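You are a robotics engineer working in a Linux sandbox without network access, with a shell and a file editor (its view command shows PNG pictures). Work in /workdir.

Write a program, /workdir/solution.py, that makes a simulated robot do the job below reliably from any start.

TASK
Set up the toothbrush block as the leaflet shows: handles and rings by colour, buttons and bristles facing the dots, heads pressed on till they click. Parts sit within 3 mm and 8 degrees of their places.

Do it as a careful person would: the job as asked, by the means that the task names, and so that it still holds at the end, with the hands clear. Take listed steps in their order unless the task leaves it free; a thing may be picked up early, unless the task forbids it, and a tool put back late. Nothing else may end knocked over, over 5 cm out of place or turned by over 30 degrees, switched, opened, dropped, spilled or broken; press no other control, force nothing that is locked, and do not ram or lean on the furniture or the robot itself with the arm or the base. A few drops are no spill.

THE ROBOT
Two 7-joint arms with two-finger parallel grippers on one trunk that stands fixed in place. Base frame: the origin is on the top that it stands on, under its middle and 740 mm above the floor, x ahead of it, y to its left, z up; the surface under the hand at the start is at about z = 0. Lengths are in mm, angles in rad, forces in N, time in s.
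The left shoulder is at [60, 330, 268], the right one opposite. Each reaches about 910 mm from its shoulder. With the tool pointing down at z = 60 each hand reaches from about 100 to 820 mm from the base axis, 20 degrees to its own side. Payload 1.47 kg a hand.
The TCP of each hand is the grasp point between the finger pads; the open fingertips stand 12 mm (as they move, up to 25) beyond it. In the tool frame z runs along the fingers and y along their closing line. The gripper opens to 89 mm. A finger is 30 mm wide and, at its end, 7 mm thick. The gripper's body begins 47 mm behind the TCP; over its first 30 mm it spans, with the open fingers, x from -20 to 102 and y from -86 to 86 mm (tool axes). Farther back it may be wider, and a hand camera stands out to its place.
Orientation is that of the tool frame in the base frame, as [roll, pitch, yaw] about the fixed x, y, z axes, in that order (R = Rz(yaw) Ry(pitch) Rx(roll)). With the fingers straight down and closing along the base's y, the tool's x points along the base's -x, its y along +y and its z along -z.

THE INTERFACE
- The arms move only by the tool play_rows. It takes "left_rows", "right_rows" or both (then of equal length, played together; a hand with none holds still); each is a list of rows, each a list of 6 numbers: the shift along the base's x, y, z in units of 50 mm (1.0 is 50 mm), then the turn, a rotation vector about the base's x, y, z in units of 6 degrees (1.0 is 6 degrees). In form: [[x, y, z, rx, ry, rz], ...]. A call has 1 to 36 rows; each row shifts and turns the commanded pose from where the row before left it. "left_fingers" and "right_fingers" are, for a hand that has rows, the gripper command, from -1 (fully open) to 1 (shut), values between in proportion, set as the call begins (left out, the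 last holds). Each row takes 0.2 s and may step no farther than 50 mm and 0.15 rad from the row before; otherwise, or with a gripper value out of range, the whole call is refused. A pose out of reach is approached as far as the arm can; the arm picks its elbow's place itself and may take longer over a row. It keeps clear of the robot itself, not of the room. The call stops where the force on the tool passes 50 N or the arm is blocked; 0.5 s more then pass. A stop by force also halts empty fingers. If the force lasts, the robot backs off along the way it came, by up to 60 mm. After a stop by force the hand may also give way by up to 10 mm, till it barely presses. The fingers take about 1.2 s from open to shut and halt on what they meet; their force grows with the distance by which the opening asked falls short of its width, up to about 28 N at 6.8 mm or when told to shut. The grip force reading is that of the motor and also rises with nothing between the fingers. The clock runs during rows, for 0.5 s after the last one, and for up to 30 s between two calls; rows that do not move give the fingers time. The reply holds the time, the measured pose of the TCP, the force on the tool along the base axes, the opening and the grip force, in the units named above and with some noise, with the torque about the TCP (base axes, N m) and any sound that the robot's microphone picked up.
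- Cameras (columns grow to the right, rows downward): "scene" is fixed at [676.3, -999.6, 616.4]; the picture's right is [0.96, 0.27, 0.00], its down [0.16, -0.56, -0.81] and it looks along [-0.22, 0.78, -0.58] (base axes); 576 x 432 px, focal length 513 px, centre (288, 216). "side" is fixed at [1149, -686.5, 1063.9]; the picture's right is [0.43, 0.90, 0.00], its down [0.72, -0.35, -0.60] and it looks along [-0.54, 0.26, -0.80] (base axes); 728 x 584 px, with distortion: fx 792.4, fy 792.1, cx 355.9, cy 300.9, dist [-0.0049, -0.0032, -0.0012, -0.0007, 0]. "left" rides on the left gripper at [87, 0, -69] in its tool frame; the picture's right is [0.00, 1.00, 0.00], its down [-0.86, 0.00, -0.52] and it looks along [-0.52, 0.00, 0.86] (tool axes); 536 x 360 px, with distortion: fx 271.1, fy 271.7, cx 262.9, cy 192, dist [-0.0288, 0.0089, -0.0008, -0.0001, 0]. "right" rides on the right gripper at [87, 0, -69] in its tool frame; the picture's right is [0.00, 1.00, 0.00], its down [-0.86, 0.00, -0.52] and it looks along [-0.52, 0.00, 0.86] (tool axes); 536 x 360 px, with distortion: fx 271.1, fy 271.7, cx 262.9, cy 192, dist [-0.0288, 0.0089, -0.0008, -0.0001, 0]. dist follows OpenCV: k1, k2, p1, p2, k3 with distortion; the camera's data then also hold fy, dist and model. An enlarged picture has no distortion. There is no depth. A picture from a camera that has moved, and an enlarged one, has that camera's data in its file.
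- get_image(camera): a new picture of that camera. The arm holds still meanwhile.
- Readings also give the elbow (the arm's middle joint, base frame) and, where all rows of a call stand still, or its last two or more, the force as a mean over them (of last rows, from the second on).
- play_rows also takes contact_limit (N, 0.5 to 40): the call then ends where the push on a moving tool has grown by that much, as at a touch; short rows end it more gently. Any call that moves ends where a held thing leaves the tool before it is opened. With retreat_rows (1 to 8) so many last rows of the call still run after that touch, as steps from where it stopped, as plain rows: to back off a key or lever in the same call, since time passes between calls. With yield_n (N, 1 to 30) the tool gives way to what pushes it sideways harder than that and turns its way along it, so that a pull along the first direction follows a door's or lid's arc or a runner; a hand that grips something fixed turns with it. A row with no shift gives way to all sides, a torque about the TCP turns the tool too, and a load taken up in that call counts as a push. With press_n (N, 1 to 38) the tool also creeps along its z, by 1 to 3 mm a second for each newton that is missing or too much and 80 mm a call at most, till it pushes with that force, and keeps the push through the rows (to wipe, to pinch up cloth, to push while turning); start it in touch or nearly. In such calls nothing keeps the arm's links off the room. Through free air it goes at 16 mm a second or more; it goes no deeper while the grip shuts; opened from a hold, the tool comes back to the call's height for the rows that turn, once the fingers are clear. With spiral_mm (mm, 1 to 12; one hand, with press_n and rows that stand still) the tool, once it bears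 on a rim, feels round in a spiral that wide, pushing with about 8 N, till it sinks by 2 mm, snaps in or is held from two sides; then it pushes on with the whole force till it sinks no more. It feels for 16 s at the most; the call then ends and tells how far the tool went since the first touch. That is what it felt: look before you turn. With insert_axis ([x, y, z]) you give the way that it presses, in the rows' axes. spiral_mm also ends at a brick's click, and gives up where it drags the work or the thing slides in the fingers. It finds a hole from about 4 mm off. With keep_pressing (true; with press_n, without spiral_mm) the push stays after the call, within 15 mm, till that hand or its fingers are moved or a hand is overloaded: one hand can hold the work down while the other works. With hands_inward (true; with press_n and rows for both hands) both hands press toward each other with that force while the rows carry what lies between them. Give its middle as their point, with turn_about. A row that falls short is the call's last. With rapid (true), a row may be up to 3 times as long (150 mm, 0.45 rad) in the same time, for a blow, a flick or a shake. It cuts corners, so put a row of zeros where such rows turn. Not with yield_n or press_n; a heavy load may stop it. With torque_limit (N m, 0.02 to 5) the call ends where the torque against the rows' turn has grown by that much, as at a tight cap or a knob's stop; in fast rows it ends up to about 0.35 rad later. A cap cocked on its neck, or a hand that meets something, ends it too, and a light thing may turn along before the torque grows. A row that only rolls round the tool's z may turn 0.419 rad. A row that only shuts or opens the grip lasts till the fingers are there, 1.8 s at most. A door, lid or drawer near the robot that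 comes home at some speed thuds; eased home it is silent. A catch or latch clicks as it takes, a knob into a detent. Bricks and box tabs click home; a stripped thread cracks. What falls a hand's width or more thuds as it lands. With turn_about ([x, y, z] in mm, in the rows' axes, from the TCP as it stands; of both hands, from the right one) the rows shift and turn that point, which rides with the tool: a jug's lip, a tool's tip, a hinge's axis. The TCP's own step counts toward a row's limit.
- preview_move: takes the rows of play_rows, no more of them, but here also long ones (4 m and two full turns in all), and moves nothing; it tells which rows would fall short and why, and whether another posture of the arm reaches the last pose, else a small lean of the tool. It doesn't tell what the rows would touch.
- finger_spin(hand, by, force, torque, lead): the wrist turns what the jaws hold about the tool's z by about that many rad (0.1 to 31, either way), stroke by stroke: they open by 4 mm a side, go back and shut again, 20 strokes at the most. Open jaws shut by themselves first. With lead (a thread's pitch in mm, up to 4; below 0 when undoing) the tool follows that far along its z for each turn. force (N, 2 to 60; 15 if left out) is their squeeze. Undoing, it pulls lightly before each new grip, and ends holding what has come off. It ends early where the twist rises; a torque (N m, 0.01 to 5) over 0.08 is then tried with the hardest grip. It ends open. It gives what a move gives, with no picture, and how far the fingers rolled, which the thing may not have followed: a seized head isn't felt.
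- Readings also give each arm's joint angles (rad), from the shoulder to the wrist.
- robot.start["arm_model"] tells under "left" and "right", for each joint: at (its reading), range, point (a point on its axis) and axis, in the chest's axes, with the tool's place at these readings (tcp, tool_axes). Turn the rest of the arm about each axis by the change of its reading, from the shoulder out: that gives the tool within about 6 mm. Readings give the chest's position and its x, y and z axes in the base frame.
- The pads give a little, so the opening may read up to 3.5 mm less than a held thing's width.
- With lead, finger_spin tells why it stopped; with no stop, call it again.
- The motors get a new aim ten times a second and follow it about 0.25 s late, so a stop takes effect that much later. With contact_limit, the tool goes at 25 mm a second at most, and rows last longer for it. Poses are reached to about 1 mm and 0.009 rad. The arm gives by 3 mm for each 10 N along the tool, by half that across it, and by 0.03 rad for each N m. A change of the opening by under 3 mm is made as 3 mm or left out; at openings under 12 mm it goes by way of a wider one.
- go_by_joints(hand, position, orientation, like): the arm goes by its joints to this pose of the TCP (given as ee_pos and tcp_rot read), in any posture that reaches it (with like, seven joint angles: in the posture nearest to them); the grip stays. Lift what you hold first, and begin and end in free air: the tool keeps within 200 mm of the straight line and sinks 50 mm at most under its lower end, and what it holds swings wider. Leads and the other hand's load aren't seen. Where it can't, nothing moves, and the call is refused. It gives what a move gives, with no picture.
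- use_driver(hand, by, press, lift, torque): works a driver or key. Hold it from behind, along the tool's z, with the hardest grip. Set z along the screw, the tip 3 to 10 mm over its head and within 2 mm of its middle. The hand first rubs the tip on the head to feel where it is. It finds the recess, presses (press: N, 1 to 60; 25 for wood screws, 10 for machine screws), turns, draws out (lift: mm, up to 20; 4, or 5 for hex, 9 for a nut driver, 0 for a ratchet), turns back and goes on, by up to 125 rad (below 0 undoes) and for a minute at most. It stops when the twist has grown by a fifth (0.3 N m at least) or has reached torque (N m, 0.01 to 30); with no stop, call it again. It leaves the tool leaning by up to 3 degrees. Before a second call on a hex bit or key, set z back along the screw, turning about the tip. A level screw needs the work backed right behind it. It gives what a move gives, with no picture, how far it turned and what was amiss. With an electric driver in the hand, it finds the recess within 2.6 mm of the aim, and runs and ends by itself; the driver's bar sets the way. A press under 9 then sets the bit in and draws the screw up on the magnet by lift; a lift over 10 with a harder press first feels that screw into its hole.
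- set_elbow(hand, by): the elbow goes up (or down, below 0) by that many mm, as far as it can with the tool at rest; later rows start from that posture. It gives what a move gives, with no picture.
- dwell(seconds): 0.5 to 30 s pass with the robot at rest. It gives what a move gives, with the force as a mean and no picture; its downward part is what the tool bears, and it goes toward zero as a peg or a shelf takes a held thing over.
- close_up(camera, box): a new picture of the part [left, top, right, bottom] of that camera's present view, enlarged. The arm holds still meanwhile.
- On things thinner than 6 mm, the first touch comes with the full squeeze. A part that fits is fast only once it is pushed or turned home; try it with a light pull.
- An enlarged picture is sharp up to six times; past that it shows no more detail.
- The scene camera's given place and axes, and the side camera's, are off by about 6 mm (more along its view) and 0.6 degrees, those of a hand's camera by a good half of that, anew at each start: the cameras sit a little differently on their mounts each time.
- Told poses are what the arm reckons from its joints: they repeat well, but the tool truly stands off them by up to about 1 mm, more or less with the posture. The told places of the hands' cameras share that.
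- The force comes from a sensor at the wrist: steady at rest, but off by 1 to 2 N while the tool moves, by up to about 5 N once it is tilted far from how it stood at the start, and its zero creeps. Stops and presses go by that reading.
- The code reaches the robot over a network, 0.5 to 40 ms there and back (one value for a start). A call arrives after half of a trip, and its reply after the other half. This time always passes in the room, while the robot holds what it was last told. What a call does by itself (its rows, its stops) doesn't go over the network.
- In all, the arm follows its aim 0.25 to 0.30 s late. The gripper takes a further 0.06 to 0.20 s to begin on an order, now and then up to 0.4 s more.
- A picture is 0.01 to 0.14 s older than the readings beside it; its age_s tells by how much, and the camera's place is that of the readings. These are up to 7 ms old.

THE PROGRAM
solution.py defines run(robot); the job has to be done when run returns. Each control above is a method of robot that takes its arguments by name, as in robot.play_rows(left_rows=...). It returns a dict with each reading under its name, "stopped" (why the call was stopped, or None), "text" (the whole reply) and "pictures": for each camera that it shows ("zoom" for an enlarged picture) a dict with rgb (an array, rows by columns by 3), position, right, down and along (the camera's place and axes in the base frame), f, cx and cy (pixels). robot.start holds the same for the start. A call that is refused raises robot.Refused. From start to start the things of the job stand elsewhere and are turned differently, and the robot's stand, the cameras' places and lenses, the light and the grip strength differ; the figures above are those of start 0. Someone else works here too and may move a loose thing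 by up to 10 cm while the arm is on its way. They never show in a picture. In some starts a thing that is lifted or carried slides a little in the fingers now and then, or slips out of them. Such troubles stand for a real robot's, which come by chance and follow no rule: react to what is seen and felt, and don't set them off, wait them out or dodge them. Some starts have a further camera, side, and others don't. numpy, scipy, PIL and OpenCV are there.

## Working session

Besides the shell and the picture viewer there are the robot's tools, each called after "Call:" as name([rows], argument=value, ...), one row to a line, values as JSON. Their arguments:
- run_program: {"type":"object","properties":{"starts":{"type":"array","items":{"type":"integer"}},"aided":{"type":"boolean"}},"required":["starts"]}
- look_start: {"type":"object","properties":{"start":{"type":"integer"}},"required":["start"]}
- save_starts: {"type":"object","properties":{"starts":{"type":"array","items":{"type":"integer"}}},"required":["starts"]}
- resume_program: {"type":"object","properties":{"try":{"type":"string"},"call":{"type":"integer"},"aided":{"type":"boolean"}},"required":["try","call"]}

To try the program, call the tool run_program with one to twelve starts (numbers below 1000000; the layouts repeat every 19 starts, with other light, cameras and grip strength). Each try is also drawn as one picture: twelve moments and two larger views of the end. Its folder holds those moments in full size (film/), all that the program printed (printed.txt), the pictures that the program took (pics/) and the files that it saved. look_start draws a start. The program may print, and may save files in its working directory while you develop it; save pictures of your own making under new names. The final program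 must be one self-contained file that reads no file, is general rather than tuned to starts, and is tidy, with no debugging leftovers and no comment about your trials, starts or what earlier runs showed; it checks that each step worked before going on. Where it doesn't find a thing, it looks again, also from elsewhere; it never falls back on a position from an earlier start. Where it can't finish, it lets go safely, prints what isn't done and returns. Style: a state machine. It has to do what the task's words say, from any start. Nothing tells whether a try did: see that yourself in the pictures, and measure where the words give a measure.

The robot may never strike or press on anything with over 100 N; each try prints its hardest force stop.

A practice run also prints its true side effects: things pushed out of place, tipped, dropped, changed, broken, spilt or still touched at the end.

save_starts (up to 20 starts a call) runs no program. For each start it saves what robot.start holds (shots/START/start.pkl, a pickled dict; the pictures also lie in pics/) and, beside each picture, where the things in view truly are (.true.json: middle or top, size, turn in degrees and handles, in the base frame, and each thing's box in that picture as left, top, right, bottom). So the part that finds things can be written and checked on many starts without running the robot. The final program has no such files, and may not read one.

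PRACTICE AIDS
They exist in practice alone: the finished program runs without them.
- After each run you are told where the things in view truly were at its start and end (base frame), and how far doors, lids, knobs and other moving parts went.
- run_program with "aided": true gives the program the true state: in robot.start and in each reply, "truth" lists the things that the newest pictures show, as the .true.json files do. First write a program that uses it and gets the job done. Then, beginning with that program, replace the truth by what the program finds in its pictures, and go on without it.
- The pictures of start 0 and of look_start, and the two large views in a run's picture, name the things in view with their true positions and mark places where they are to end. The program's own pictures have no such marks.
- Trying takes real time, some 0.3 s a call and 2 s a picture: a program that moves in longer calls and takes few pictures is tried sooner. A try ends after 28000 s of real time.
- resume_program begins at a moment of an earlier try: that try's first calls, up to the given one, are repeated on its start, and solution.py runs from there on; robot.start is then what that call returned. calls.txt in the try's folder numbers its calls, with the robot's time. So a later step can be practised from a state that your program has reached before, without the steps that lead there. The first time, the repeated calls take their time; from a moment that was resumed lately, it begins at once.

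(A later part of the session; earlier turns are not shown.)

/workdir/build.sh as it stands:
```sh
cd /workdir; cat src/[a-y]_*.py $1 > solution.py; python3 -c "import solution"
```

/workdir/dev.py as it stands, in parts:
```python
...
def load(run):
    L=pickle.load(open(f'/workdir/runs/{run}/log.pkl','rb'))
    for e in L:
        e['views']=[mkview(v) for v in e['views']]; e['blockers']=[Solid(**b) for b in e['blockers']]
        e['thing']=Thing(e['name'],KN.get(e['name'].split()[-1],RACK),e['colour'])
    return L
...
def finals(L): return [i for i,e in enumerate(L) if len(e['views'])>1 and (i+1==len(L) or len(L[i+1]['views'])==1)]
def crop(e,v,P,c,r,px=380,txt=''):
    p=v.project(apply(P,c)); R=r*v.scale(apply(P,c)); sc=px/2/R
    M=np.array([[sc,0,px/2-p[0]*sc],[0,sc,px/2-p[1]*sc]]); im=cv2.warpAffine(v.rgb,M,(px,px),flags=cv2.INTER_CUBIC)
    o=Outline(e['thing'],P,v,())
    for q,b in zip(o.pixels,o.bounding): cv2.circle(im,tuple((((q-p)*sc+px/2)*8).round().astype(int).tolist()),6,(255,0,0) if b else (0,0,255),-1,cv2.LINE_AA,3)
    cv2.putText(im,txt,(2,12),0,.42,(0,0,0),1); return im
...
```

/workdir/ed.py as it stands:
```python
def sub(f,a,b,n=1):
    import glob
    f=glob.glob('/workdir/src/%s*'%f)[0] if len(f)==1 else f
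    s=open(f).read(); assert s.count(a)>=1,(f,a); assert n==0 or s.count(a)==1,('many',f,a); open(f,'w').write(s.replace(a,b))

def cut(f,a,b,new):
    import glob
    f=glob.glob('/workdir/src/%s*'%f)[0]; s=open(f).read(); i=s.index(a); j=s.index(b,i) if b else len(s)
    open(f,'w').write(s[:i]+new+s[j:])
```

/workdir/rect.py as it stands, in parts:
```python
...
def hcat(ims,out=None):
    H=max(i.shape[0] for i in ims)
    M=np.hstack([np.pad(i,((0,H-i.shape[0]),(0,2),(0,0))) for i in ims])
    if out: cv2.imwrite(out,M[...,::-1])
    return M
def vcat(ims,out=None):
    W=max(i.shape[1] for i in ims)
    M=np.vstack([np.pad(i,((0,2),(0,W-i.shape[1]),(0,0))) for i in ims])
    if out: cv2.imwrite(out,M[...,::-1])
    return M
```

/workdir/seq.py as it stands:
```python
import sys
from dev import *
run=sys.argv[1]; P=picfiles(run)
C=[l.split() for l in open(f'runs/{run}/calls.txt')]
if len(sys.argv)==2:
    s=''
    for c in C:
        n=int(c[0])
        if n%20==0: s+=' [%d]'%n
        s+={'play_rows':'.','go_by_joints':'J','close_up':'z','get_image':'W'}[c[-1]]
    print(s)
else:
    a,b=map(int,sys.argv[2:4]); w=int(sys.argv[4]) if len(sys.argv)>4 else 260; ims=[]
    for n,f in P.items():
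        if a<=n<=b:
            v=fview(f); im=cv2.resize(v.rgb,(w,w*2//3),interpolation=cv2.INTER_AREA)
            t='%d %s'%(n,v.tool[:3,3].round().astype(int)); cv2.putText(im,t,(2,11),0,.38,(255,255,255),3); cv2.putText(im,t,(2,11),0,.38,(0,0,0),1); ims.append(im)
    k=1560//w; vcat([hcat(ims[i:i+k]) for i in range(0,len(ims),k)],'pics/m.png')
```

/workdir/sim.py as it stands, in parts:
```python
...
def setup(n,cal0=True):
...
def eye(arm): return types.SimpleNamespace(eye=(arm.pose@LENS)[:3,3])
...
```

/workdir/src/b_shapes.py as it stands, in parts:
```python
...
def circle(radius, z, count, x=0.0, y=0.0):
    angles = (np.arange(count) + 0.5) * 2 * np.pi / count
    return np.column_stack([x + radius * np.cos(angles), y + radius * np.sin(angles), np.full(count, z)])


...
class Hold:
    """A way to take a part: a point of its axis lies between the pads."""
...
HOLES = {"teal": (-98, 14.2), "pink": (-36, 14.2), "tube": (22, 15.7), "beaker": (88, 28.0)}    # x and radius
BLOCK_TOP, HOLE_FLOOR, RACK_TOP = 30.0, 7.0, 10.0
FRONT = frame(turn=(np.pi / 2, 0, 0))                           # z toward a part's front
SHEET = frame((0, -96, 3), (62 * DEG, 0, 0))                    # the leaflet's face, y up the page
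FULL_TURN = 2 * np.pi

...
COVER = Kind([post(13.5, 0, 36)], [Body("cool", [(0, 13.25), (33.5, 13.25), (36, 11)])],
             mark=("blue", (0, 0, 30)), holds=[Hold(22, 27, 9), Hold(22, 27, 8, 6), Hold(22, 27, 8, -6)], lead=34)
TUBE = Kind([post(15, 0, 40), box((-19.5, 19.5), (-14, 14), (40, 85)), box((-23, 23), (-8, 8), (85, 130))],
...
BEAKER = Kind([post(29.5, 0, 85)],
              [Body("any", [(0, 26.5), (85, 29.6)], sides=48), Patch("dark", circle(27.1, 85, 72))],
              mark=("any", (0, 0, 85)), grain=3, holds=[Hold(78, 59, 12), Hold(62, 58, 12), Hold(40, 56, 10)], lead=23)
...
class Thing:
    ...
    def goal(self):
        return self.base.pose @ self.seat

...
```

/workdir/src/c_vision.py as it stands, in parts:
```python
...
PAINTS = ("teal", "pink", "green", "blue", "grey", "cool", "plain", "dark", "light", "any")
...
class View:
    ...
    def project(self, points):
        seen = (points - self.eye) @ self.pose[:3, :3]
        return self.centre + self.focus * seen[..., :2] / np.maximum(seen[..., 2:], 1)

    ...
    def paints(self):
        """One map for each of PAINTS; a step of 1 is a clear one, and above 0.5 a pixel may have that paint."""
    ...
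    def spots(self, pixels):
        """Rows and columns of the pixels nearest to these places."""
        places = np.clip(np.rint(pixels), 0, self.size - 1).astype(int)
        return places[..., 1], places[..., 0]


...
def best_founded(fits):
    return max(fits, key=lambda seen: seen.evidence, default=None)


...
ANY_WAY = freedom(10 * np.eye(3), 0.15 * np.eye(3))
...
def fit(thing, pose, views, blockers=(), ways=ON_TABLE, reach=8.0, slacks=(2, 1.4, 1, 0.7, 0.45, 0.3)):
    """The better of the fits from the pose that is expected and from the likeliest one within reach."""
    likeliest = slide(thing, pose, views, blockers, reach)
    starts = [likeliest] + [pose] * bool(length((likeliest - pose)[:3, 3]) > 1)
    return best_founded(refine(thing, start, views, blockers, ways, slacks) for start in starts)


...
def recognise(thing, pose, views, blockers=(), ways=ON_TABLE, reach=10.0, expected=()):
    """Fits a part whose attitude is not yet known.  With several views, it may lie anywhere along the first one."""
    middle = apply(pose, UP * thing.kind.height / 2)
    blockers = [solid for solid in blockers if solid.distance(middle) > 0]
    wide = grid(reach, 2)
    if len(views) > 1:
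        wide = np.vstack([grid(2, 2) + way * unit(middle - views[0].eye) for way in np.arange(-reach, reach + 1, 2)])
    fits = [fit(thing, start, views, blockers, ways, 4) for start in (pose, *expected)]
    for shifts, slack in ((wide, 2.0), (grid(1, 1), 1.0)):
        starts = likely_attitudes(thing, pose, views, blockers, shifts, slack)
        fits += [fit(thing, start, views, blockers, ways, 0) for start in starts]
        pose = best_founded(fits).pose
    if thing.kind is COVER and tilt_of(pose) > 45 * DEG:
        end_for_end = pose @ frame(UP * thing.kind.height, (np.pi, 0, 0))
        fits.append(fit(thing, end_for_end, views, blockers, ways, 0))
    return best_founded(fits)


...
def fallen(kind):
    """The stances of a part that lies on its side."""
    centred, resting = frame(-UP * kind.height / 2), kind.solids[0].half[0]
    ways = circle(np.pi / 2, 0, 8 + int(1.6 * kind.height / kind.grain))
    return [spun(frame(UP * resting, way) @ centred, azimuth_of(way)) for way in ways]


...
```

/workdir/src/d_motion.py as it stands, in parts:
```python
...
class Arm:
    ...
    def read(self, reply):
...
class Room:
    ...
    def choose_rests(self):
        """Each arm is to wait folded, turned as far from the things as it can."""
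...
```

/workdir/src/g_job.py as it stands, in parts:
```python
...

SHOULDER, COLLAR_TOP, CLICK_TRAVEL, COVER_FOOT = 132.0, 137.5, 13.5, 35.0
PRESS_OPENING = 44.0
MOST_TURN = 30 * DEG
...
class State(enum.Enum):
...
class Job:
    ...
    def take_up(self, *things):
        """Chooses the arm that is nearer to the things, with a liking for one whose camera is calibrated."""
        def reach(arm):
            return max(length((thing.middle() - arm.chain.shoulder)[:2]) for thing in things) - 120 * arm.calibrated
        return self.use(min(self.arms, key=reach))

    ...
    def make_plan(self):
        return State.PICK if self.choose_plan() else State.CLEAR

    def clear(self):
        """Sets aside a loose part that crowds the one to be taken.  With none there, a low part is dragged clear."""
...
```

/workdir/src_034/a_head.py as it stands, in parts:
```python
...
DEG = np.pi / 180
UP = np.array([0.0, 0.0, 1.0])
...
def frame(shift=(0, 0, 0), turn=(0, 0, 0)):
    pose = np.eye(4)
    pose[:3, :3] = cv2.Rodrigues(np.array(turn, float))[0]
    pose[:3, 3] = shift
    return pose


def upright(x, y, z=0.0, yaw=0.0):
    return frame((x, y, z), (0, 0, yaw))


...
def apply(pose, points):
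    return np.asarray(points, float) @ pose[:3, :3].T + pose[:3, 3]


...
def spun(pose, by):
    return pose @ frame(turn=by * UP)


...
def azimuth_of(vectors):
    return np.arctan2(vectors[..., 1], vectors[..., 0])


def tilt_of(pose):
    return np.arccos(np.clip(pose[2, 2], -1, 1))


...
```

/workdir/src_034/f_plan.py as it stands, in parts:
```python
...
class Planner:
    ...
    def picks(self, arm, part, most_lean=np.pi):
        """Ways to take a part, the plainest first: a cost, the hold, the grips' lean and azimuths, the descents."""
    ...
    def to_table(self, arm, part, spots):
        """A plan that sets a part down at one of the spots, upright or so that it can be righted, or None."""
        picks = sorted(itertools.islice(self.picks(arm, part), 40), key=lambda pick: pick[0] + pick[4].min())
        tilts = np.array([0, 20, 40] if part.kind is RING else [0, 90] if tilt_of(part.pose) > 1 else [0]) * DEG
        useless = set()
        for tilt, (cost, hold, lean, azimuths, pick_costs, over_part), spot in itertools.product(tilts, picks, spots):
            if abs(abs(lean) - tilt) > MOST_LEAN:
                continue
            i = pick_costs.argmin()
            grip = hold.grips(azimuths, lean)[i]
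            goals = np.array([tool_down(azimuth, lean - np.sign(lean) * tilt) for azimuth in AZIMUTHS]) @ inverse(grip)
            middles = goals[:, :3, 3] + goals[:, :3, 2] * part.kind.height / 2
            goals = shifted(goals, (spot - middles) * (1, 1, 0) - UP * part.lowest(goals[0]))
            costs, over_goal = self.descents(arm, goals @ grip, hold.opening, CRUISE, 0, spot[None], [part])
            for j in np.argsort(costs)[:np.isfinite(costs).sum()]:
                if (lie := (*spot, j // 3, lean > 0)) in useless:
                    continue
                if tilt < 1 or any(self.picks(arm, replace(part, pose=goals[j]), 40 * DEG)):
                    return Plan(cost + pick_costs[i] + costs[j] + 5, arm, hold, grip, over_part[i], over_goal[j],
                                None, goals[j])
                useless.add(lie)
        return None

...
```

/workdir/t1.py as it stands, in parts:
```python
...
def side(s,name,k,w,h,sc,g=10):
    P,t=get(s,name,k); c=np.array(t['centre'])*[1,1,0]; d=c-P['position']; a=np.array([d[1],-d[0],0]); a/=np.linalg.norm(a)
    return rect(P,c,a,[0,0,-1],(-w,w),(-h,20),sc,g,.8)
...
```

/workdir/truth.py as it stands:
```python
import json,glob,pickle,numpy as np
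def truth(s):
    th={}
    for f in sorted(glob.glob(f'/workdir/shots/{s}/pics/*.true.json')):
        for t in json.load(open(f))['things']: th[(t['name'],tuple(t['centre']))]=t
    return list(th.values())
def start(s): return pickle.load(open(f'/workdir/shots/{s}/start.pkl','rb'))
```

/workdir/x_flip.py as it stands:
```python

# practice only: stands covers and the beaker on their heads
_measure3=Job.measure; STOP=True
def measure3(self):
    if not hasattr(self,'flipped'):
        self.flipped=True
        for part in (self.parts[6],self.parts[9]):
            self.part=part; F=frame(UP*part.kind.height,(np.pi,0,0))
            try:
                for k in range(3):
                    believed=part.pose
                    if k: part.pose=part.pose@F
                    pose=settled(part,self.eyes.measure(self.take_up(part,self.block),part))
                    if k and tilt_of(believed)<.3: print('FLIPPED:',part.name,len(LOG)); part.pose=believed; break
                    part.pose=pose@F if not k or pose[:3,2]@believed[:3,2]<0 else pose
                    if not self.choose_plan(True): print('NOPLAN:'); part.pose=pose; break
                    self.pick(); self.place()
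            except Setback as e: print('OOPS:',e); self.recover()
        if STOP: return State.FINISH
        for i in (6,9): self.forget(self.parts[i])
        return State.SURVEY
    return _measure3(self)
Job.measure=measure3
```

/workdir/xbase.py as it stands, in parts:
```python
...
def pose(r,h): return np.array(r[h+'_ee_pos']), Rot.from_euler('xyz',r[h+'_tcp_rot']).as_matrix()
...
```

```bash
cd /workdir && grep spot_parts runs/039_start123/printed.txt | awk '{ $1=""; $3=""; print}' | sed 's/ d .*@/ @/; s/ y.*t/ t/' | awk '{for(i=1;i<=NF;i++) if($i~/^p[0-9-]/){p=substr($i,2);s=substr($(i+1),2)}; if(p+s>1.0) print}' | tr '\n' ';'; grep -c get_image runs/039_start123/calls.txt
cat > e.py <<'E'
from ed import *
sub('b','''             mark=("blue", (0, 0, 30)), holds=[Hold(22, 27, 9), Hold(22, 27, 8, 6), Hold(22, 27, 8, -6)], lead=34)''',
'''             mark=("blue", (0, 0, 30)), lead=34,
             holds=[Hold(22, 27, 9), Hold(22, 27, 8, 6), Hold(22, 27, 8, -6), Hold(12, 27, 6, 6), Hold(12, 27, 6, -6)])''')
sub('f','self.picks(arm, part), 40)','self.picks(arm, part), 100)')
E
python3 e.py; sed -i 's/for part in (self.parts\[6\],self.parts\[9\])/for part in (self.parts[6],self.parts[7])/' x_flip.py; sh build.sh "x_dev.py x_flip.py"
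```

```text
 #19  teal handle 1 p0.86 s0.84 sh1.00 @529.6 338.0 79.0 t0.0; #20  pink handle 1 p0.89 s0.74 sh1.00 @588.2 291.0 79.0 t0.0; #27  teal cover 1 p0.89 s0.96 sh1.00 @248.4 38.6 18.0 t0.0; #28  teal cover 1 p0.76 s0.55 sh0.57 @750.2 390.9 18.0 t0.0; #31  teal ring 1 p0.79 s0.48 sh0.88 @802.2 423.4 3.0 t35.9; #32  teal ring 1 p0.64 s0.87 sh1.00 @99.9 175.3 3.0 t2.3; #33  teal ring 1 p0.88 s0.55 sh0.84 @686.7 364.6 3.0 t90.5; #34  pink ring 1 p0.65 s0.40 sh1.00 @584.7 284.2 3.0 t36.2; #35  pink ring 1 p0.75 s0.75 sh0.11 @683.1 353.4 3.0 t89.9; #36  teal head 1 p0.79 s0.73 sh1.00 @144.5 60.1 44.3 t0.0; #37  teal head 1 p0.81 s0.74 sh1.00 @180.0 96.1 44.3 t0.0; #38  teal head 1 p0.65 s0.40 sh0.82 @687.5 362.9 44.3 t0.0; #48  pink cover 1 p1.00 s0.51 sh1.00 @32.9 140.8 18.0 t0.0; #53  beaker 1 p0.95 s0.89 sh1.00 @242.7 -134.5 42.5 t0.0; #54  pink ring 1 p0.69 s0.84 sh1.00 @174.8 -57.7 3.0 t2.1; #60  tube 1 p0.56 s0.48 sh0.61 @552.2 253.3 15.0 t90.0; #61  tube 1 p0.73 s0.68 sh0.51 @543.5 278.0 15.0 t93.5; #62  tube 1 p0.72 s0.51 sh0.37 @551.0 234.0 15.0 t91.9; #63  tube 1 p0.65 s0.49 sh0.49 @538.1 289.7 25.0 t88.8; #64  tube 1 p0.56 s0.48 sh0.62 @550.2 262.5 25.0 t91.7; #75  tube 1 p0.61 s0.53 sh0.24 @713.8 401.7 15.0 t90.0; #81  tube 1 p0.58 s0.45 sh0.42 @698.3 401.3 25.0 t93.6; #82  tube 1 p0.64 s0.48 sh0.34 @688.6 406.9 25.0 t91.4; #93  tube 1 p0.85 s0.78 sh1.00 @687.1 353.8 64.9 t0.0;11
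```

Call:
run_program(starts=[124,125])

```text
start 124: the program ran to its end; ended at 254 s after 129 calls; force stops 0; side effects: none; picture: runs/040_start124/film.png
truly, at the start (base frame, mm): toothbrush block middle [397.0, -308.0, 15.0], turned -3.0 degrees; teal toothbrush handle middle [194.0, -132.0, 79.0], turned -44.0 degrees; teal marker ring middle [577.0, -473.0, 13.0], turned -41.0 degrees; brush cover middle [526.0, -551.0, 18.0], turned 57.0 degrees; pink toothbrush handle middle [103.0, -102.0, 79.0], turned -89.0 degrees; pink marker ring middle [583.0, -625.0, 3.0], turned -52.0 degrees; brush cover middle [789.0, -517.0, 18.0], turned 98.0 degrees; rinsing beaker middle [692.0, -497.0, 43.0], turned 35.0 degrees; mint toothpaste tube middle [396.0, -77.0, 65.0], turned -98.0 degrees; brush head middle [505.0, -421.0, 44.0], turned -75.0 degrees; brush head middle [541.0, -457.0, 44.0], turned -10.0 degrees; leaflet middle [612.0, -60.0, 133.0], turned -50.0 degrees
truly, at the end (base frame, mm): toothbrush block middle [397.0, -308.0, 15.0], turned -3.0 degrees; teal toothbrush handle middle [194.0, -132.0, 79.0], turned -44.0 degrees; teal marker ring middle [577.0, -473.0, 13.0], turned -41.0 degrees; brush cover middle [475.0, -594.0, 18.0], turned -174.0 degrees; pink toothbrush handle middle [103.0, -102.0, 79.0], turned -89.0 degrees; pink marker ring middle [583.0, -625.0, 3.0], turned -52.0 degrees; brush cover middle [789.0, -517.0, 18.0], turned 98.0 degrees; rinsing beaker middle [692.0, -497.0, 43.0], turned 35.0 degrees; mint toothpaste tube middle [396.0, -77.0, 65.0], turned -98.0 degrees; brush head middle [505.0, -421.0, 44.0], turned -75.0 degrees; brush head middle [541.0, -457.0, 44.0], turned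 -10.0 degrees

start 125: the program ran to its end; ended at 493 s after 230 calls; force stops 0; side effects: none; picture: runs/040_start125/film.png
truly, at the start (base frame, mm): toothbrush block middle [287.0, -203.0, 15.0], turned 152.0 degrees; teal toothbrush handle middle [187.0, 9.0, 79.0], turned -38.0 degrees; teal marker ring middle [460.0, -378.0, 3.0], turned 173.0 degrees; brush cover middle [665.0, -324.0, 18.0], turned 59.0 degrees; pink toothbrush handle middle [95.0, -15.0, 79.0], turned -82.0 degrees; pink marker ring middle [368.0, -532.0, 3.0], turned -34.0 degrees; brush cover middle [492.0, -211.0, 18.0], turned -147.0 degrees; rinsing beaker middle [265.0, -455.0, 43.0], turned 56.0 degrees; mint toothpaste tube middle [125.0, 122.0, 65.0], turned -117.0 degrees; brush head middle [399.0, -385.0, 44.0], turned -75.0 degrees; brush head middle [435.0, -421.0, 44.0], turned -10.0 degrees; leaflet middle [510.0, -30.0, 133.0], turned -46.0 degrees
truly, at the end (base frame, mm): toothbrush block middle [287.0, -203.0, 15.0], turned 152.0 degrees; teal toothbrush handle middle [187.0, 9.0, 79.0], turned -38.0 degrees; teal marker ring middle [460.0, -378.0, 3.0], turned 173.0 degrees; brush cover middle [581.0, -378.0, 18.0], turned 131.0 degrees; pink toothbrush handle middle [95.0, -15.0, 79.0], turned -82.0 degrees; pink marker ring middle [368.0, -532.0, 3.0], turned -34.0 degrees; brush cover middle [265.0, -52.0, 13.0], turned -120.0 degrees; rinsing beaker middle [265.0, -455.0, 43.0], turned 56.0 degrees; mint toothpaste tube middle [125.0, 122.0, 65.0], turned -117.0 degrees; brush head middle [399.0, -385.0, 44.0], turned -75.0 degrees; brush head middle [435.0, -421.0, 44.0], turned -10.0 degrees; leaflet middle [510.0, -30.0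, 133.0], turned -46.0 degrees
```

```bash
cd /workdir; for r in $(ls -d runs/* | tail -2); do echo == $r; grep -E '^([A-Z]+:|\w+Error)|\] #[0-9]+ measure.* 2 p' $r/printed.txt | cut -c1-140 | sed 's/ d .*@/ @/'; done
```

```text
== runs/040_start124
  [32] #64 measure teal cover 2 p1.00 s0.95 sh1.00 @789.1 -518.5 18.1 y0.5 t0.2
NOPLAN:
  [34] #68 measure pink cover 2 p0.94 s0.79 sh1.00 @525.2 -552.7 18.5 y-0.3 t0.6
  [39] #98 measure pink cover 2 p0.96 s0.78 sh1.00 @474.3 -591.0 13.4 y80.7 t90.0
  [44] #127 measure pink cover 2 p0.96 s0.90 sh1.00 @474.5 -595.0 18.4 y-48.3 t179.5
FLIPPED: pink brush's cover 45
== runs/040_start125
  [23] #61 measure teal cover 2 p0.97 s1.00 sh1.00 @664.1 -323.4 17.0 y0.6 t0.1
  [28] #90 measure teal cover 2 p1.00 s0.96 sh1.00 @577.4 -379.3 13.6 y-161.0 t90.1
  [33] #120 measure teal cover 2 p1.00 s0.96 sh1.00 @580.0 -378.0 17.8 y13.0 t179.6
FLIPPED: teal brush's cover 34
  [35] #124 measure pink cover 2 p0.99 s0.97 sh1.00 @492.0 -210.7 17.5 y-1.5 t0.1
  [40] #157 measure pink cover 2 p1.00 s0.88 sh1.00 @353.1 -96.2 13.7 y70.4 t90.0
  [45] #190 measure pink cover 2 p1.00 s0.94 sh1.00 @265.5 -52.2 13.6 y69.9 t90.0
```

```bash
cd /workdir && cat > t52.py <<'E'
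from dev import *
ims=[]
for r,idx in (('040_start124',(34,39,44)),('040_start125',(28,33,40)),('039_start123',(73,))):
    L=load(r)
    for i in idx:
        e=L[i]; h=e['thing'].kind.height
        ims+=[crop(e,v,e['out'],(0,0,h/2),h*.75,200,'%s %d'%(r[-3:],i)) for v in e['views']]
vcat([hcat(ims[:6]),hcat(ims[6:12]),hcat(ims[12:])],'pics/m.png')
E
python3 t52.py;  awk '/measure pink cover 2 p1.00 s0.88/,/measure pink cover 2 p1.00 s0.94/' runs/040_start125/printed.txt | cut -c1-170
```

```text
  [40] #157 measure pink cover 2 p1.00 s0.88 sh1.00 d 0.1 -0.4 0.5 @353.1 -96.2 13.7 y70.4 t90.0
PICK pink brush's cover #157 363s
  [41] #161 touch_up pink cover 1 p1.00 s0.64 sh1.00 d 0.0 -0.8 0.0 @353.1 -97.0 13.7 y9.0 t90.0
  [42] #163 touch_up pink cover 1 p1.00 s0.84 sh1.00 d 1.3 -1.3 0.0 @354.4 -98.3 13.7 y9.0 t90.0
    #172 grasp  [346.2, -94.0, 32.0] F [-0.2, -0.1, 0.6] w 26.7  
PLACE pink brush's cover #174 385s
  [43] #179 see_held pink cover 2 p0.76 s0.85 sh0.92 d -0.4 -0.6 -0.1 @267.7 -55.9 43.1 y-10.7 t90.0
    #180 move {'contact_limit': 4} [263.4, -45.7, 40.0] F [0.0, 0.3, 0.3] w 26.7  
    #181 set_down {'contact_limit': 3} [263.6, -45.8, 32.9] F [-0.2, 0.1, 0.6] w 26.7 stopped in row 12 (right hand): TOUCH 
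  [44] #187 measure pink cover 1 p1.00 s0.95 sh1.00 d -2.3 1.8 0.0 @265.6 -51.8 13.3 y70.8 t90.1
  [45] #190 measure pink cover 2 p1.00 s0.94 sh1.00 d -0.1 -0.4 0.3 @265.5 -52.2 13.6 y69.9 t90.0
```

View /workdir/pics/m.png

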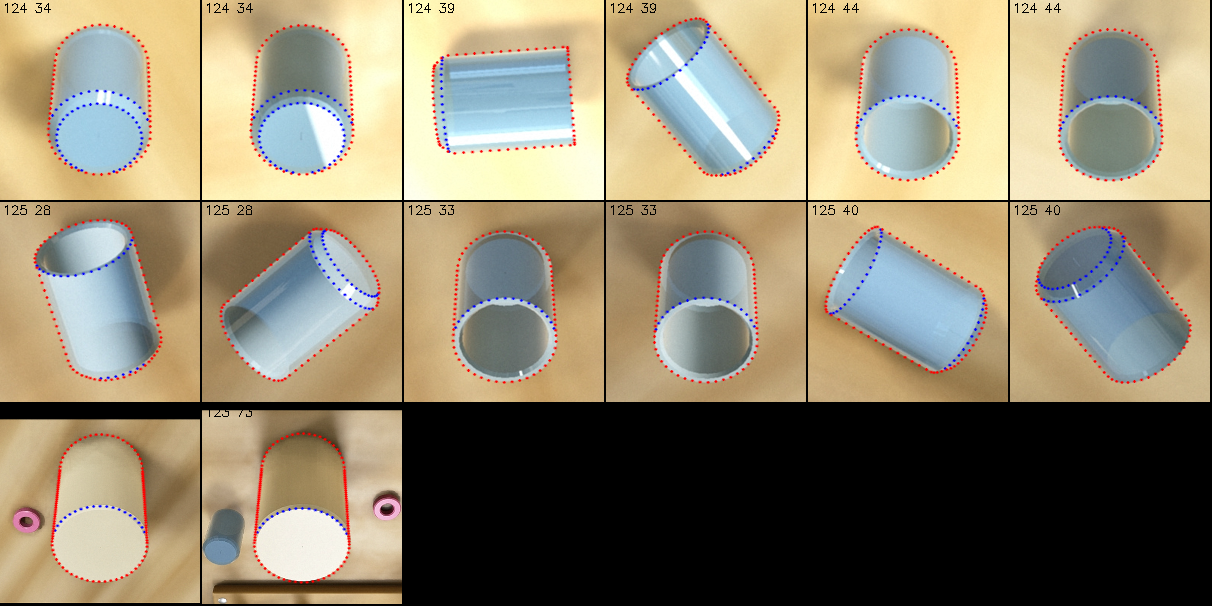

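```bash
cd /workdir && cat > t53.py <<'E'
from dev import *
for r in sorted(glob.glob('runs/03[3679]_*/log.pkl')+glob.glob('runs/040*/log.pkl')):
    r=r.split('/')[1]; L=load(r); o=[]
    for i in finals(L):
        e=L[i]; k=e['thing'].kind
        if e['by']=='measure' and k in (COVER,BEAKER) and abs(e['out'][2,2])>.9 and e['out'][2,3]<100:
            F=frame(UP*k.height,(np.pi,0,0))
            a,b=[fit(e['thing'],P,e['views'],e['blockers'],ANY_WAY,0) for P in (e['out'],e['out']@F)]
            o.append('%s%s%.0f'%('cb'[k is BEAKER],'^v'[int(e['out'][2,2]<0)],a.evidence-b.evidence))
    print(r,' '.join(o))
E
python3 t53.py
```

```text
033_start51 
033_start52 c^1 c^-2 b^291
036_start112 c^-6 c^5 c^-6
036_start115 c^-10
036_start118 
037_start119 
037_start120 c^-4 c^-4
037_start121 
037_start122 c^-0 c^0
039_start123 c^12 b^276 bv237
039_start124 c^-0 b^251
039_start125 c^0 b^195
040_start124 c^-1 c^-29 cv-2
040_start125 c^-0 cv-0 c^-0
```

```bash
cd /workdir && cat > t53.py <<'E'
from dev import *
def cue(P,views):
    d=[]
    for v in views:
        a,b=[np.median(v.paints[(*v.spots(v.project(apply(P,circle(6,z,16)))),PAINTS.index('cool'))]) for z in (0,36)]
        d.append(b-a)
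    return d
for r in sorted(glob.glob('runs/0[34]*/log.pkl')):
    r=r.split('/')[1]; o=[]
    try: L=load(r)
    except Exception: continue
    for i in finals(L):
        e=L[i]; k=e['thing'].kind
        if e['by']=='measure' and k is COVER and e['out'][2,3]<100:
            o.append('%s%s'%('v-^'[1+round(e['out'][2,2])],'/'.join('%.1f'%x for x in cue(e['out'],e['views']))))
    if o: print(r[:3],r[9:],' '.join(o),end=' | ')
E
python3 t53.py
```

```text
030 25 ^0.3/0.7 ^0.4/0.7 | 030 41 ^0.9/0.9 ^0.7/0.7 | 030 43 ^0.5/0.4 ^0.7/0.5 | 030 44 ^0.6/0.1 ^0.6/0.7 | 030 47 ^0.9/0.8 ^0.9/0.6 | 030 49 ^0.9/1.0 ^0.6/1.0 | 032 50 ^0.5/0.9 -0.8/-0.2 --0.2/-1.6 -0.1/0.1 --0.3/-1.9 --0.2/-1.7 --0.1/-0.5 --0.4/-2.0 -0.0/-2.1 ^0.8/0.7 -0.1/-0.0 -0.6/0.5 | 033 52 ^0.7/0.4 ^0.7/0.8 -0.0/-0.1 | 036 112 ^0.4/0.6 ^0.1/0.4 ^0.6/0.7 | 036 115 ^0.7/1.1 | 037 120 ^0.6/0.8 ^0.2/0.5 -0.1/-0.5 -0.1/-0.0 | 037 122 ^0.8/0.7 ^0.6/0.9 --0.2/-0.4 | 039 123 ^0.3/0.8 | 039 124 ^0.5/0.4 | 039 125 ^0.3/0.5 | 040 124 ^0.8/0.3 ^0.3/1.0 -0.2/0.3 v0.3/0.6 | 040 125 ^0.3/0.6 -0.1/-0.3 v0.6/0.5 ^0.4/0.4 -0.1/-0.1 -0.1/-0.0 | 
```

```bash
cd /workdir && cat > t54.py <<'E'
from dev import *
ims=[]; cases=[]
for r in sorted(glob.glob('runs/0[234]*/log.pkl')):
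    r=r.split('/')[1]; o=[]
    try: L=load(r)
    except Exception: continue
    for i in finals(L):
        e=L[i]; k=e['thing'].kind
        if e['by']=='measure' and k is COVER and e['out'][2,3]<100 and abs(e['out'][2,2])<.5:
            F=frame(UP*k.height,(np.pi,0,0))
            a,b=[fit(e['thing'],P,e['views'],e['blockers'],ANY_WAY,0) for P in (e['out'],e['out']@F)]
            if a.sharp>.6: ims+=[crop(e,v,e['out'],(0,0,18),27,150,'%s %.0f'%(r[-3:],a.evidence-b.evidence)) for v in e['views'][:2]]
vcat([hcat(ims[i:i+8]) for i in range(0,min(len(ims),40),8)],'pics/m.png')
E
python3 t54.py
```

```text
(no output)
```

View /workdir/pics/m.png

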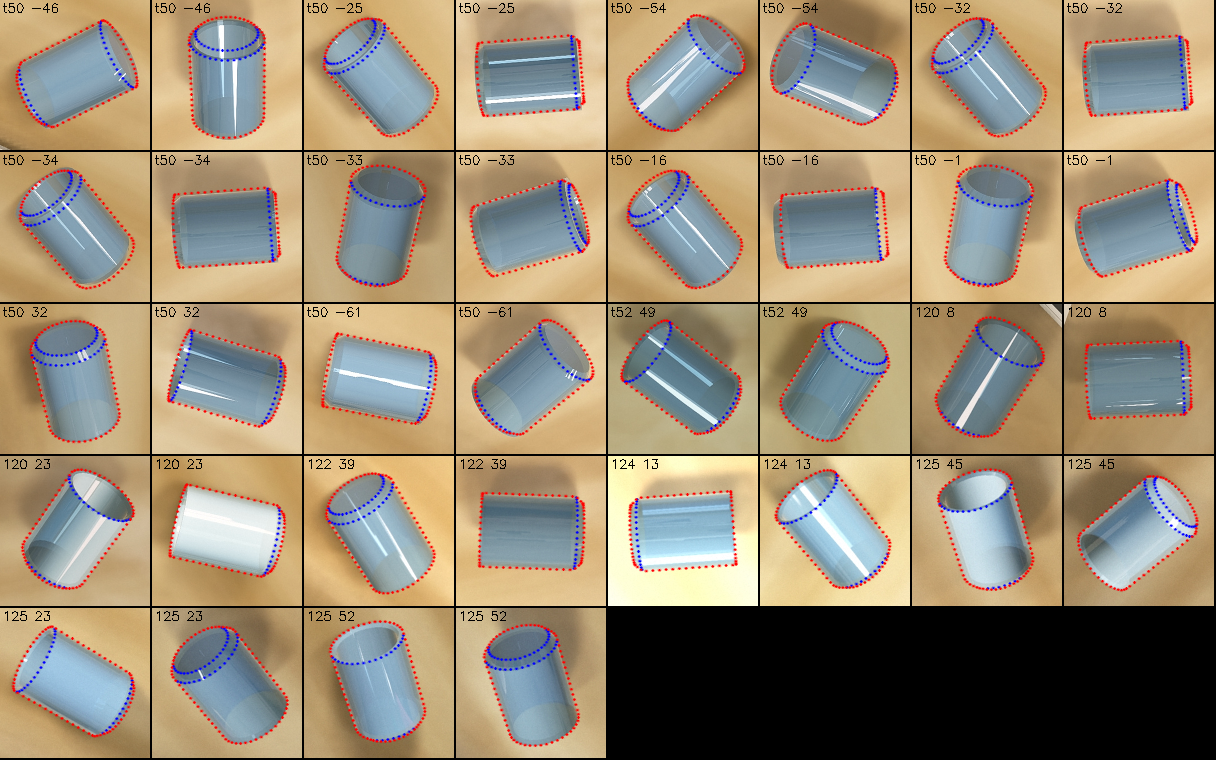

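```bash
cd /workdir && cat > e.py <<'E'
from ed import *
sub('c','''    if thing.kind is COVER and tilt_of(pose) > 45 * DEG:
        end_for_end = pose @ frame(UP * thing.kind.height, (np.pi, 0, 0))
        fits.append(fit(thing, end_for_end, views, blockers, ways, 0))
    return best_founded(fits)
''','''    if thing.kind in (COVER, BEAKER) and pose[2, 3] < SHOULDER:
        reverse = fit(thing, end_for_end(thing.kind, pose), views, blockers, ways, 0)
        if thing.kind is BEAKER or abs(pose[2, 2]) < 0.7:
            fits.append(reverse)
        elif top_coolness(pose, views) < -0.1:
            return reverse
    return best_founded(fits)


def end_for_end(kind, pose):
    return pose @ frame(UP * kind.height, (np.pi, 0, 0))


def top_coolness(pose, views):
    """How much cooler a cover's top looks than its foot.  Less of the table shows through its closed end."""
    ends = apply(pose, [circle(6, z, 16) for z in (0, COVER.height)])
    return np.diff([np.median(view.paints[(*view.spots(view.project(ends)), PAINTS.index("cool"))], axis=1)
                    for view in views]).mean()
''')
sub('c','''    """The stances of a part that lies on its side."""''','''    """The stances of a part that lies on its side or has landed on its top."""''')
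sub('c','''    return [spun(frame(UP * resting, way) @ centred, azimuth_of(way)) for way in ways]
''','''    upended = [end_for_end(kind, np.eye(4))] * (kind in (COVER, BEAKER))
    return [spun(frame(UP * resting, way) @ centred, azimuth_of(way)) for way in ways] + upended
''')
sub('g','''SHOULDER, COLLAR_TOP, CLICK_TRAVEL, COVER_FOOT = 132.0, 137.5, 13.5, 35.0
''','')
sub('b','''BLOCK_TOP, HOLE_FLOOR, RACK_TOP = 30.0, 7.0, 10.0
''','''BLOCK_TOP, HOLE_FLOOR, RACK_TOP = 30.0, 7.0, 10.0
SHOULDER, COLLAR_TOP = 132.0, 137.5                             # where ring and head sit on a handle
CLICK_TRAVEL, COVER_FOOT = 13.5, 35.0                           # a head's way home, and where a cover sits on it
''')
E
python3 e.py
cat > t55.py <<'E'
exec(open('sim.py').read().split("if __name__")[0])
job=setup(122%19); P=job.parts
job.block.pose=upright(431,-253,0,144*DEG); P[0].pose=P[0].goal(); P[0].done=True
P[9].pose=upright(379,-470); P[6].pose=upright(331,-385); P[7].pose=upright(418,-558); job.room.choose_rests()
for az in (5,185):
  P[1].pose=frame((381,-419,14),np.pi/2*np.array([-np.sin(az*DEG),np.cos(az*DEG),0]))@frame(-UP*79); P[9].pose=upright(379,-466); P[6].pose=upright(331,-392)
  job.eyes.measure=lambda arm,t:t.pose
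  for k in range(4):
    job.part=P[1]; job.take_up(P[1],job.block); t=time.time(); s=job.make_plan(); print(s,end=' ')
    if s is State.PICK: print(bool(job.plan.base)); break
    s=job.clear(); print(s,job.part.name,job.plan and job.plan.goal[:3,3].round(),round(time.time()-t))
    if s is State.PICK: job.part.pose=job.plan.goal
E
python3 t55.py; sed -i 's/for part in (self.parts\[6\],self.parts\[7\])/for part in (self.parts[6],self.parts[9])/; s/STOP=True/STOP=False/' x_flip.py; sh build.sh "x_dev.py x_flip.py"
```

```text
State.CLEAR State.PICK beaker [ 252. -128.    0.] 7
State.PICK False
State.PICK False
```

Call:
run_program(starts=[123])

```text
start 123: the program ran to its end; ended at 1678 s after 913 calls; force stops 0; side effects: none; picture: runs/041_start123/film.png
truly, at the start (base frame, mm): toothbrush block middle [375.0, 230.0, 15.0], turned 54.0 degrees; teal toothbrush handle middle [529.0, 337.0, 79.0], turned -73.0 degrees; teal marker ring middle [100.0, 176.0, 3.0], turned 20.0 degrees; brush cover middle [248.0, 39.0, 18.0], turned 9.0 degrees; pink toothbrush handle middle [587.0, 290.0, 79.0], turned -180.0 degrees; pink marker ring middle [175.0, -58.0, 3.0], turned 104.0 degrees; brush cover middle [34.0, 141.0, 18.0], turned 110.0 degrees; rinsing beaker middle [243.0, -134.0, 43.0], turned -6.0 degrees; mint toothpaste tube middle [687.0, 354.0, 65.0], turned 71.0 degrees; brush head middle [180.0, 96.0, 44.0], turned -165.0 degrees; brush head middle [144.0, 60.0, 44.0], turned -100.0 degrees; leaflet middle [629.0, 35.0, 133.0], turned -141.0 degrees
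truly, at the end (base frame, mm): toothbrush block middle [375.0, 230.0, 15.0], turned 54.0 degrees; teal toothbrush handle middle [316.0, 152.0, 86.0], turned 54.0 degrees; teal marker ring middle [316.0, 152.0, 142.0], turned 115.0 degrees; brush cover middle [316.0, 152.0, 198.0], turned -48.0 degrees; pink toothbrush handle middle [354.0, 201.0, 86.0], turned 54.0 degrees; pink marker ring middle [353.0, 201.0, 142.0], turned 138.0 degrees; brush cover middle [354.0, 201.0, 198.0], turned -102.0 degrees; rinsing beaker middle [427.0, 300.0, 50.0], turned 78.0 degrees; mint toothpaste tube middle [388.0, 247.0, 72.0], turned -126.0 degrees; brush head middle [317.0, 151.0, 179.0], turned 55.0 degrees; brush head middle [354.0, 200.0, 179.0], turned 53.0 degrees; leaflet middle [629.0, 35.0, 133.0], turned -141.0 degrees
```

```bash
cd /workdir; cat > sb.sh <<'E'
for r in $(ls -d runs/* | tail -$1); do echo -n "== ${r#runs/}: "; grep -E '^([A-Z]+:|DRAG|CLEAR|Not done|The block|\w+Error|Keyb)' $r/printed.txt | sed -e "s/brush's //g" -e 's/is not where it was expected/lost/' -e 's/\[.*//' -e 's/: the /: /' | cut -c1-90 | uniq -c | sed 's/^ *1 //; s/^ *//' | tr '\n' '|'; echo; done
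E
sh sb.sh 1; python3 dg.py "$(ls runs | tail -1)"
```

```text
== 041_start123: FLIPPED: teal cover 80|OOPS: beaker lost|MEASURE: tube lost|The block is set up.|
== runs/041_start123

  !FLIPPED: teal cover 80
  !OOPS: the beaker is not where it was expected
 | teha#234 L0.9/0 [0. 0.3 0. ] y0.5  | piha#270 L0.9/0 [ 0.1 -0.1 0. ] y0.4  | teri#306 L4.3/24 [0.3 1. 0. ]  | piri#342 L1.2/0 [-0.2 1. 0. ]  | tehe#381 L1.7/0 [0.7 1.1 7.1] y3.0/0.5 PRESS snap20 [-0. -0.1 0. ] y1.1/1.2  | pihe#448 L1.6/0 [-0.5 -0.8 6.7] y-3.3/0.4 TURN [-0.4 0.5 5.4] y-0.8/0.3 PRESS snap27 [ 0.1 -0. 0. ] y-0.1/0.3  | teco#549 L20.1/145RELAY | teco#577 L5.0/55 [ 2.9 -0.8 -0.1] PLAN | teco#609 L0.9/0 [-0.8 0.1 0. ]  | pico#646 L2.5/24 [ 0.8 -0.8 0. ]  | tu#687 L2.8/12 
  !MEASURE: the tube is not where it was expected
 [ 4.6 -0.3 0. ] PLAN | pico#764 L1.5/16 [-0.4 -0.8 0. ]  [ 1.8 -0.6 15.2] y-7.2 PLAN | tu#805 L5.4/28 [-0.4 -0.9 0. ] y0.1  | be#837 L11.3/64RELAY | be#863 L5.1/43 [-1. -0.8 0. ]  
  !The block is set up.
```

```bash
cd /workdir && awk '/MAKE_PLAN tube #687/,/MAKE_PLAN tube #805/' runs/041_start123/printed.txt | cut -c1-170 | grep -v spot_parts | head -48; python3 seq.py 041_start123 700 730 300
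```

```text
MAKE_PLAN tube #687 1258s
  plan left 2.8 (119, 7, 10, 0, 0, 9) lean 12 [ 0.   0.5  0.   1.2 -0.2  1.4 -1.8] [ 0.1 -0.4  0.   2.2  0.2  1.5  1. ] 
PICK tube #687 1259s
  [216] #690 touch_up tube 1 p0.67 s0.81 sh1.00 d 0.3 0.7 0.0 @686.8 353.6 65.0 y-109.3 t0.0
  [217] #692 touch_up tube 1 p0.63 s0.73 sh1.00 d -0.1 -0.6 0.0 @686.7 353.1 65.0 y-109.3 t0.0
    #701 grasp  [685.6, 349.9, 131.7] F [-1.0, -0.4, -0.8] w 8.6  
PLACE tube #703 1278s
  [218] #708 see_held tube 2 p0.34 s0.52 sh0.94 d 0.2 0.2 -26.9 @388.2 246.8 98.1 y53.7 t0.4
  [219] #708 see_load block 2 p0.97 s0.97 sh0.34 d -0.5 -0.3 0.0 @374.0 229.1 15.0 y53.6 t0.0
  [220] #711 see_held tube 2 p0.38 s0.39 sh0.91 d -0.0 0.5 -22.0 @387.9 248.3 77.2 y53.7 t0.6
  [221] #711 see_load block 2 p0.98 s0.99 sh0.35 d 0.8 0.9 0.0 @374.7 229.9 15.0 y53.6 t0.0
    #717 insert {'contact_limit': 4} [388.9, 249.2, 181.2] F [-1.1, -0.2, -1.5] w 4.7  
MEASURE tube #721 1310s
  [222] #723 measure tube 1 p0.41 s0.48 sh0.71 d 10.4 5.1 0.2 @396.6 247.9 65.2 y169.6 t4.2
  [223] #725 measure tube 2 p0.35 s0.37 sh0.65 d -15.1 -4.0 -12.4 @391.2 246.9 52.3 y167.5 t7.7
MEASURE: the tube is not where it was expected
RECOVER tube #725 1317s
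REVIEW tube #729 1320s
  [224] #730 confirm block 1 p0.58 s0.79 sh0.59 d -0.5 -0.5 0.0 @374.2 229.5 15.0 y53.6 t0.0
  [225] #731 confirm beaker 1 p0.34 s0.11 sh0.88 d -0.5 -2.3 0.0 @419.9 281.3 39.5 y52.8 t92.1
  [226] #733 confirm beaker 2 p0.47 s0.14 sh1.00 d 4.1 -4.7 -0.0 @424.5 279.0 39.5 y52.8 t92.1
  [227] #735 confirm beaker 3 p0.47 s0.15 sh1.00 d 0.7 -4.4 -0.0 @421.4 279.7 39.5 y53.6 t92.1
  [228] #737 confirm pink cover 1 p0.69 s0.55 sh0.97 d -1.0 -5.2 -0.0 @352.6 195.5 197.5 y-164.2 t0.0
  [229] #741 confirm pink cover 2 p0.74 s0.43 sh1.00 d 0.3 -3.5 -0.1 @353.9 197.3 197.4 y-164.6 t0.0
  [230] #745 confirm pink cover 3 p0.73 s0.43 sh1.00 d 0.6 -3.9 -0.1 @354.2 196.8 197.4 y-164.5 t0.0
  [231] #746 confirm teal cover 1 p1.00 s0.89 sh0.95 d 0.4 -0.4 -0.0 @316.2 151.3 197.5 y0.7 t0.0
SURVEY tube #746 1341s
  [232] #753 <genexpr> tube 3 p0.46 s0.42 sh1.00 d -2.6 6.4 0.8 @386.9 232.3 87.0 y32.6 t23.6
  [233] #753 <genexpr> tube 3 p0.46 s0.46 sh1.00 d -9.9 3.0 -4.6 @386.9 232.2 87.2 y32.9 t23.7
  [234] #753 <genexpr> tube 3 p0.42 s0.37 sh0.89 d -0.2 -0.2 2.0 @380.1 219.6 77.6 y34.6 t18.5
  [235] #753 <genexpr> tube 3 p0.43 s0.36 sh0.90 d -2.1 3.4 -0.1 @387.7 231.2 84.3 y60.4 t30.5
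  [236] #753 <genexpr> tube 3 p0.48 s0.41 sh1.00 d -4.5 -2.7 -3.6 @388.8 233.6 87.2 y32.3 t25.9
  [237] #753 <genexpr> tube 3 p0.42 s0.36 sh0.92 d -3.8 -4.5 2.3 @377.8 219.7 86.2 y51.7 t17.9
  [238] #753 <genexpr> tube 3 p0.37 s0.34 sh1.00 d -0.6 0.0 -1.8 @375.2 237.7 108.8 y-6.1 t154.9
  [239] #753 <genexpr> tube 3 p0.46 s0.47 sh1.00 d -0.9 2.0 -2.7 @387.9 233.8 87.3 y32.4 t23.9
  [240] #753 <genexpr> tube 3 p0.45 s0.45 sh0.90 d -6.9 -5.5 3.2 @381.3 219.4 79.0 y28.6 t17.9
  [241] #753 <genexpr> tube 3 p0.35 s0.50 sh0.89 d 3.7 -2.3 -3.1 @377.7 213.2 67.9 y7.8 t20.2
  [242] #753 <genexpr> tube 3 p0.54 s0.50 sh0.88 d 0.3 -3.6 3.6 @367.9 224.6 84.9 y48.2 t5.9
  [243] #753 <genexpr> tube 3 p0.34 s0.45 sh1.00 d 0.1 -3.0 -2.0 @379.2 237.5 104.3 y81.2 t155.5
  [244] #753 <genexpr> tube 3 p0.42 s0.37 sh0.91 d -0.0 0.6 -4.1 @381.8 223.1 87.5 y59.7 t18.6
  [245] #753 <genexpr> tube 3 p0.45 s0.41 sh0.95 d -2.5 2.8 1.9 @386.5 230.6 87.9 y47.7 t23.7
  [246] #753 <genexpr> tube 3 p0.41 s0.34 sh0.99 d 0.1 -9.1 -2.0 @387.3 230.1 87.6 y31.1 t28.2
  [247] #753 <genexpr> tube 3 p0.40 s0.42 sh1.00 d -1.9 -6.0 -3.5 @380.6 236.0 100.7 y46.4 t151.8
  [248] #753 <genexpr> tube 3 p0.33 s0.44 sh1.00 d -3.5 -0.8 -1.1 @377.2 232.7 99.3 y-9.3 t161.4
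  [249] #753 <genexpr> tube 3 p0.42 s0.36 sh0.90 d -4.0 -1.2 -3.9 @380.9 223.7 83.6 y51.2 t20.3
  [250] #753 <genexpr> tube 3 p0.41 s0.39 sh0.89 d -4.1 -1.5 -2.8 @381.5 220.0 81.7 y34.7 t15.9
  [251] #753 <genexpr> tube 3 p0.44 s0.42 sh0.98 d -2.6 -10.1 -0.0 @386.2 233.1 86.3 y43.4 t26.8
  [252] #753 <genexpr> tube 3 p0.39 s0.46 sh0.87 d -1.7 2.4 -2.8 @389.9 234.6 78.6 y94.3 t28.6
```

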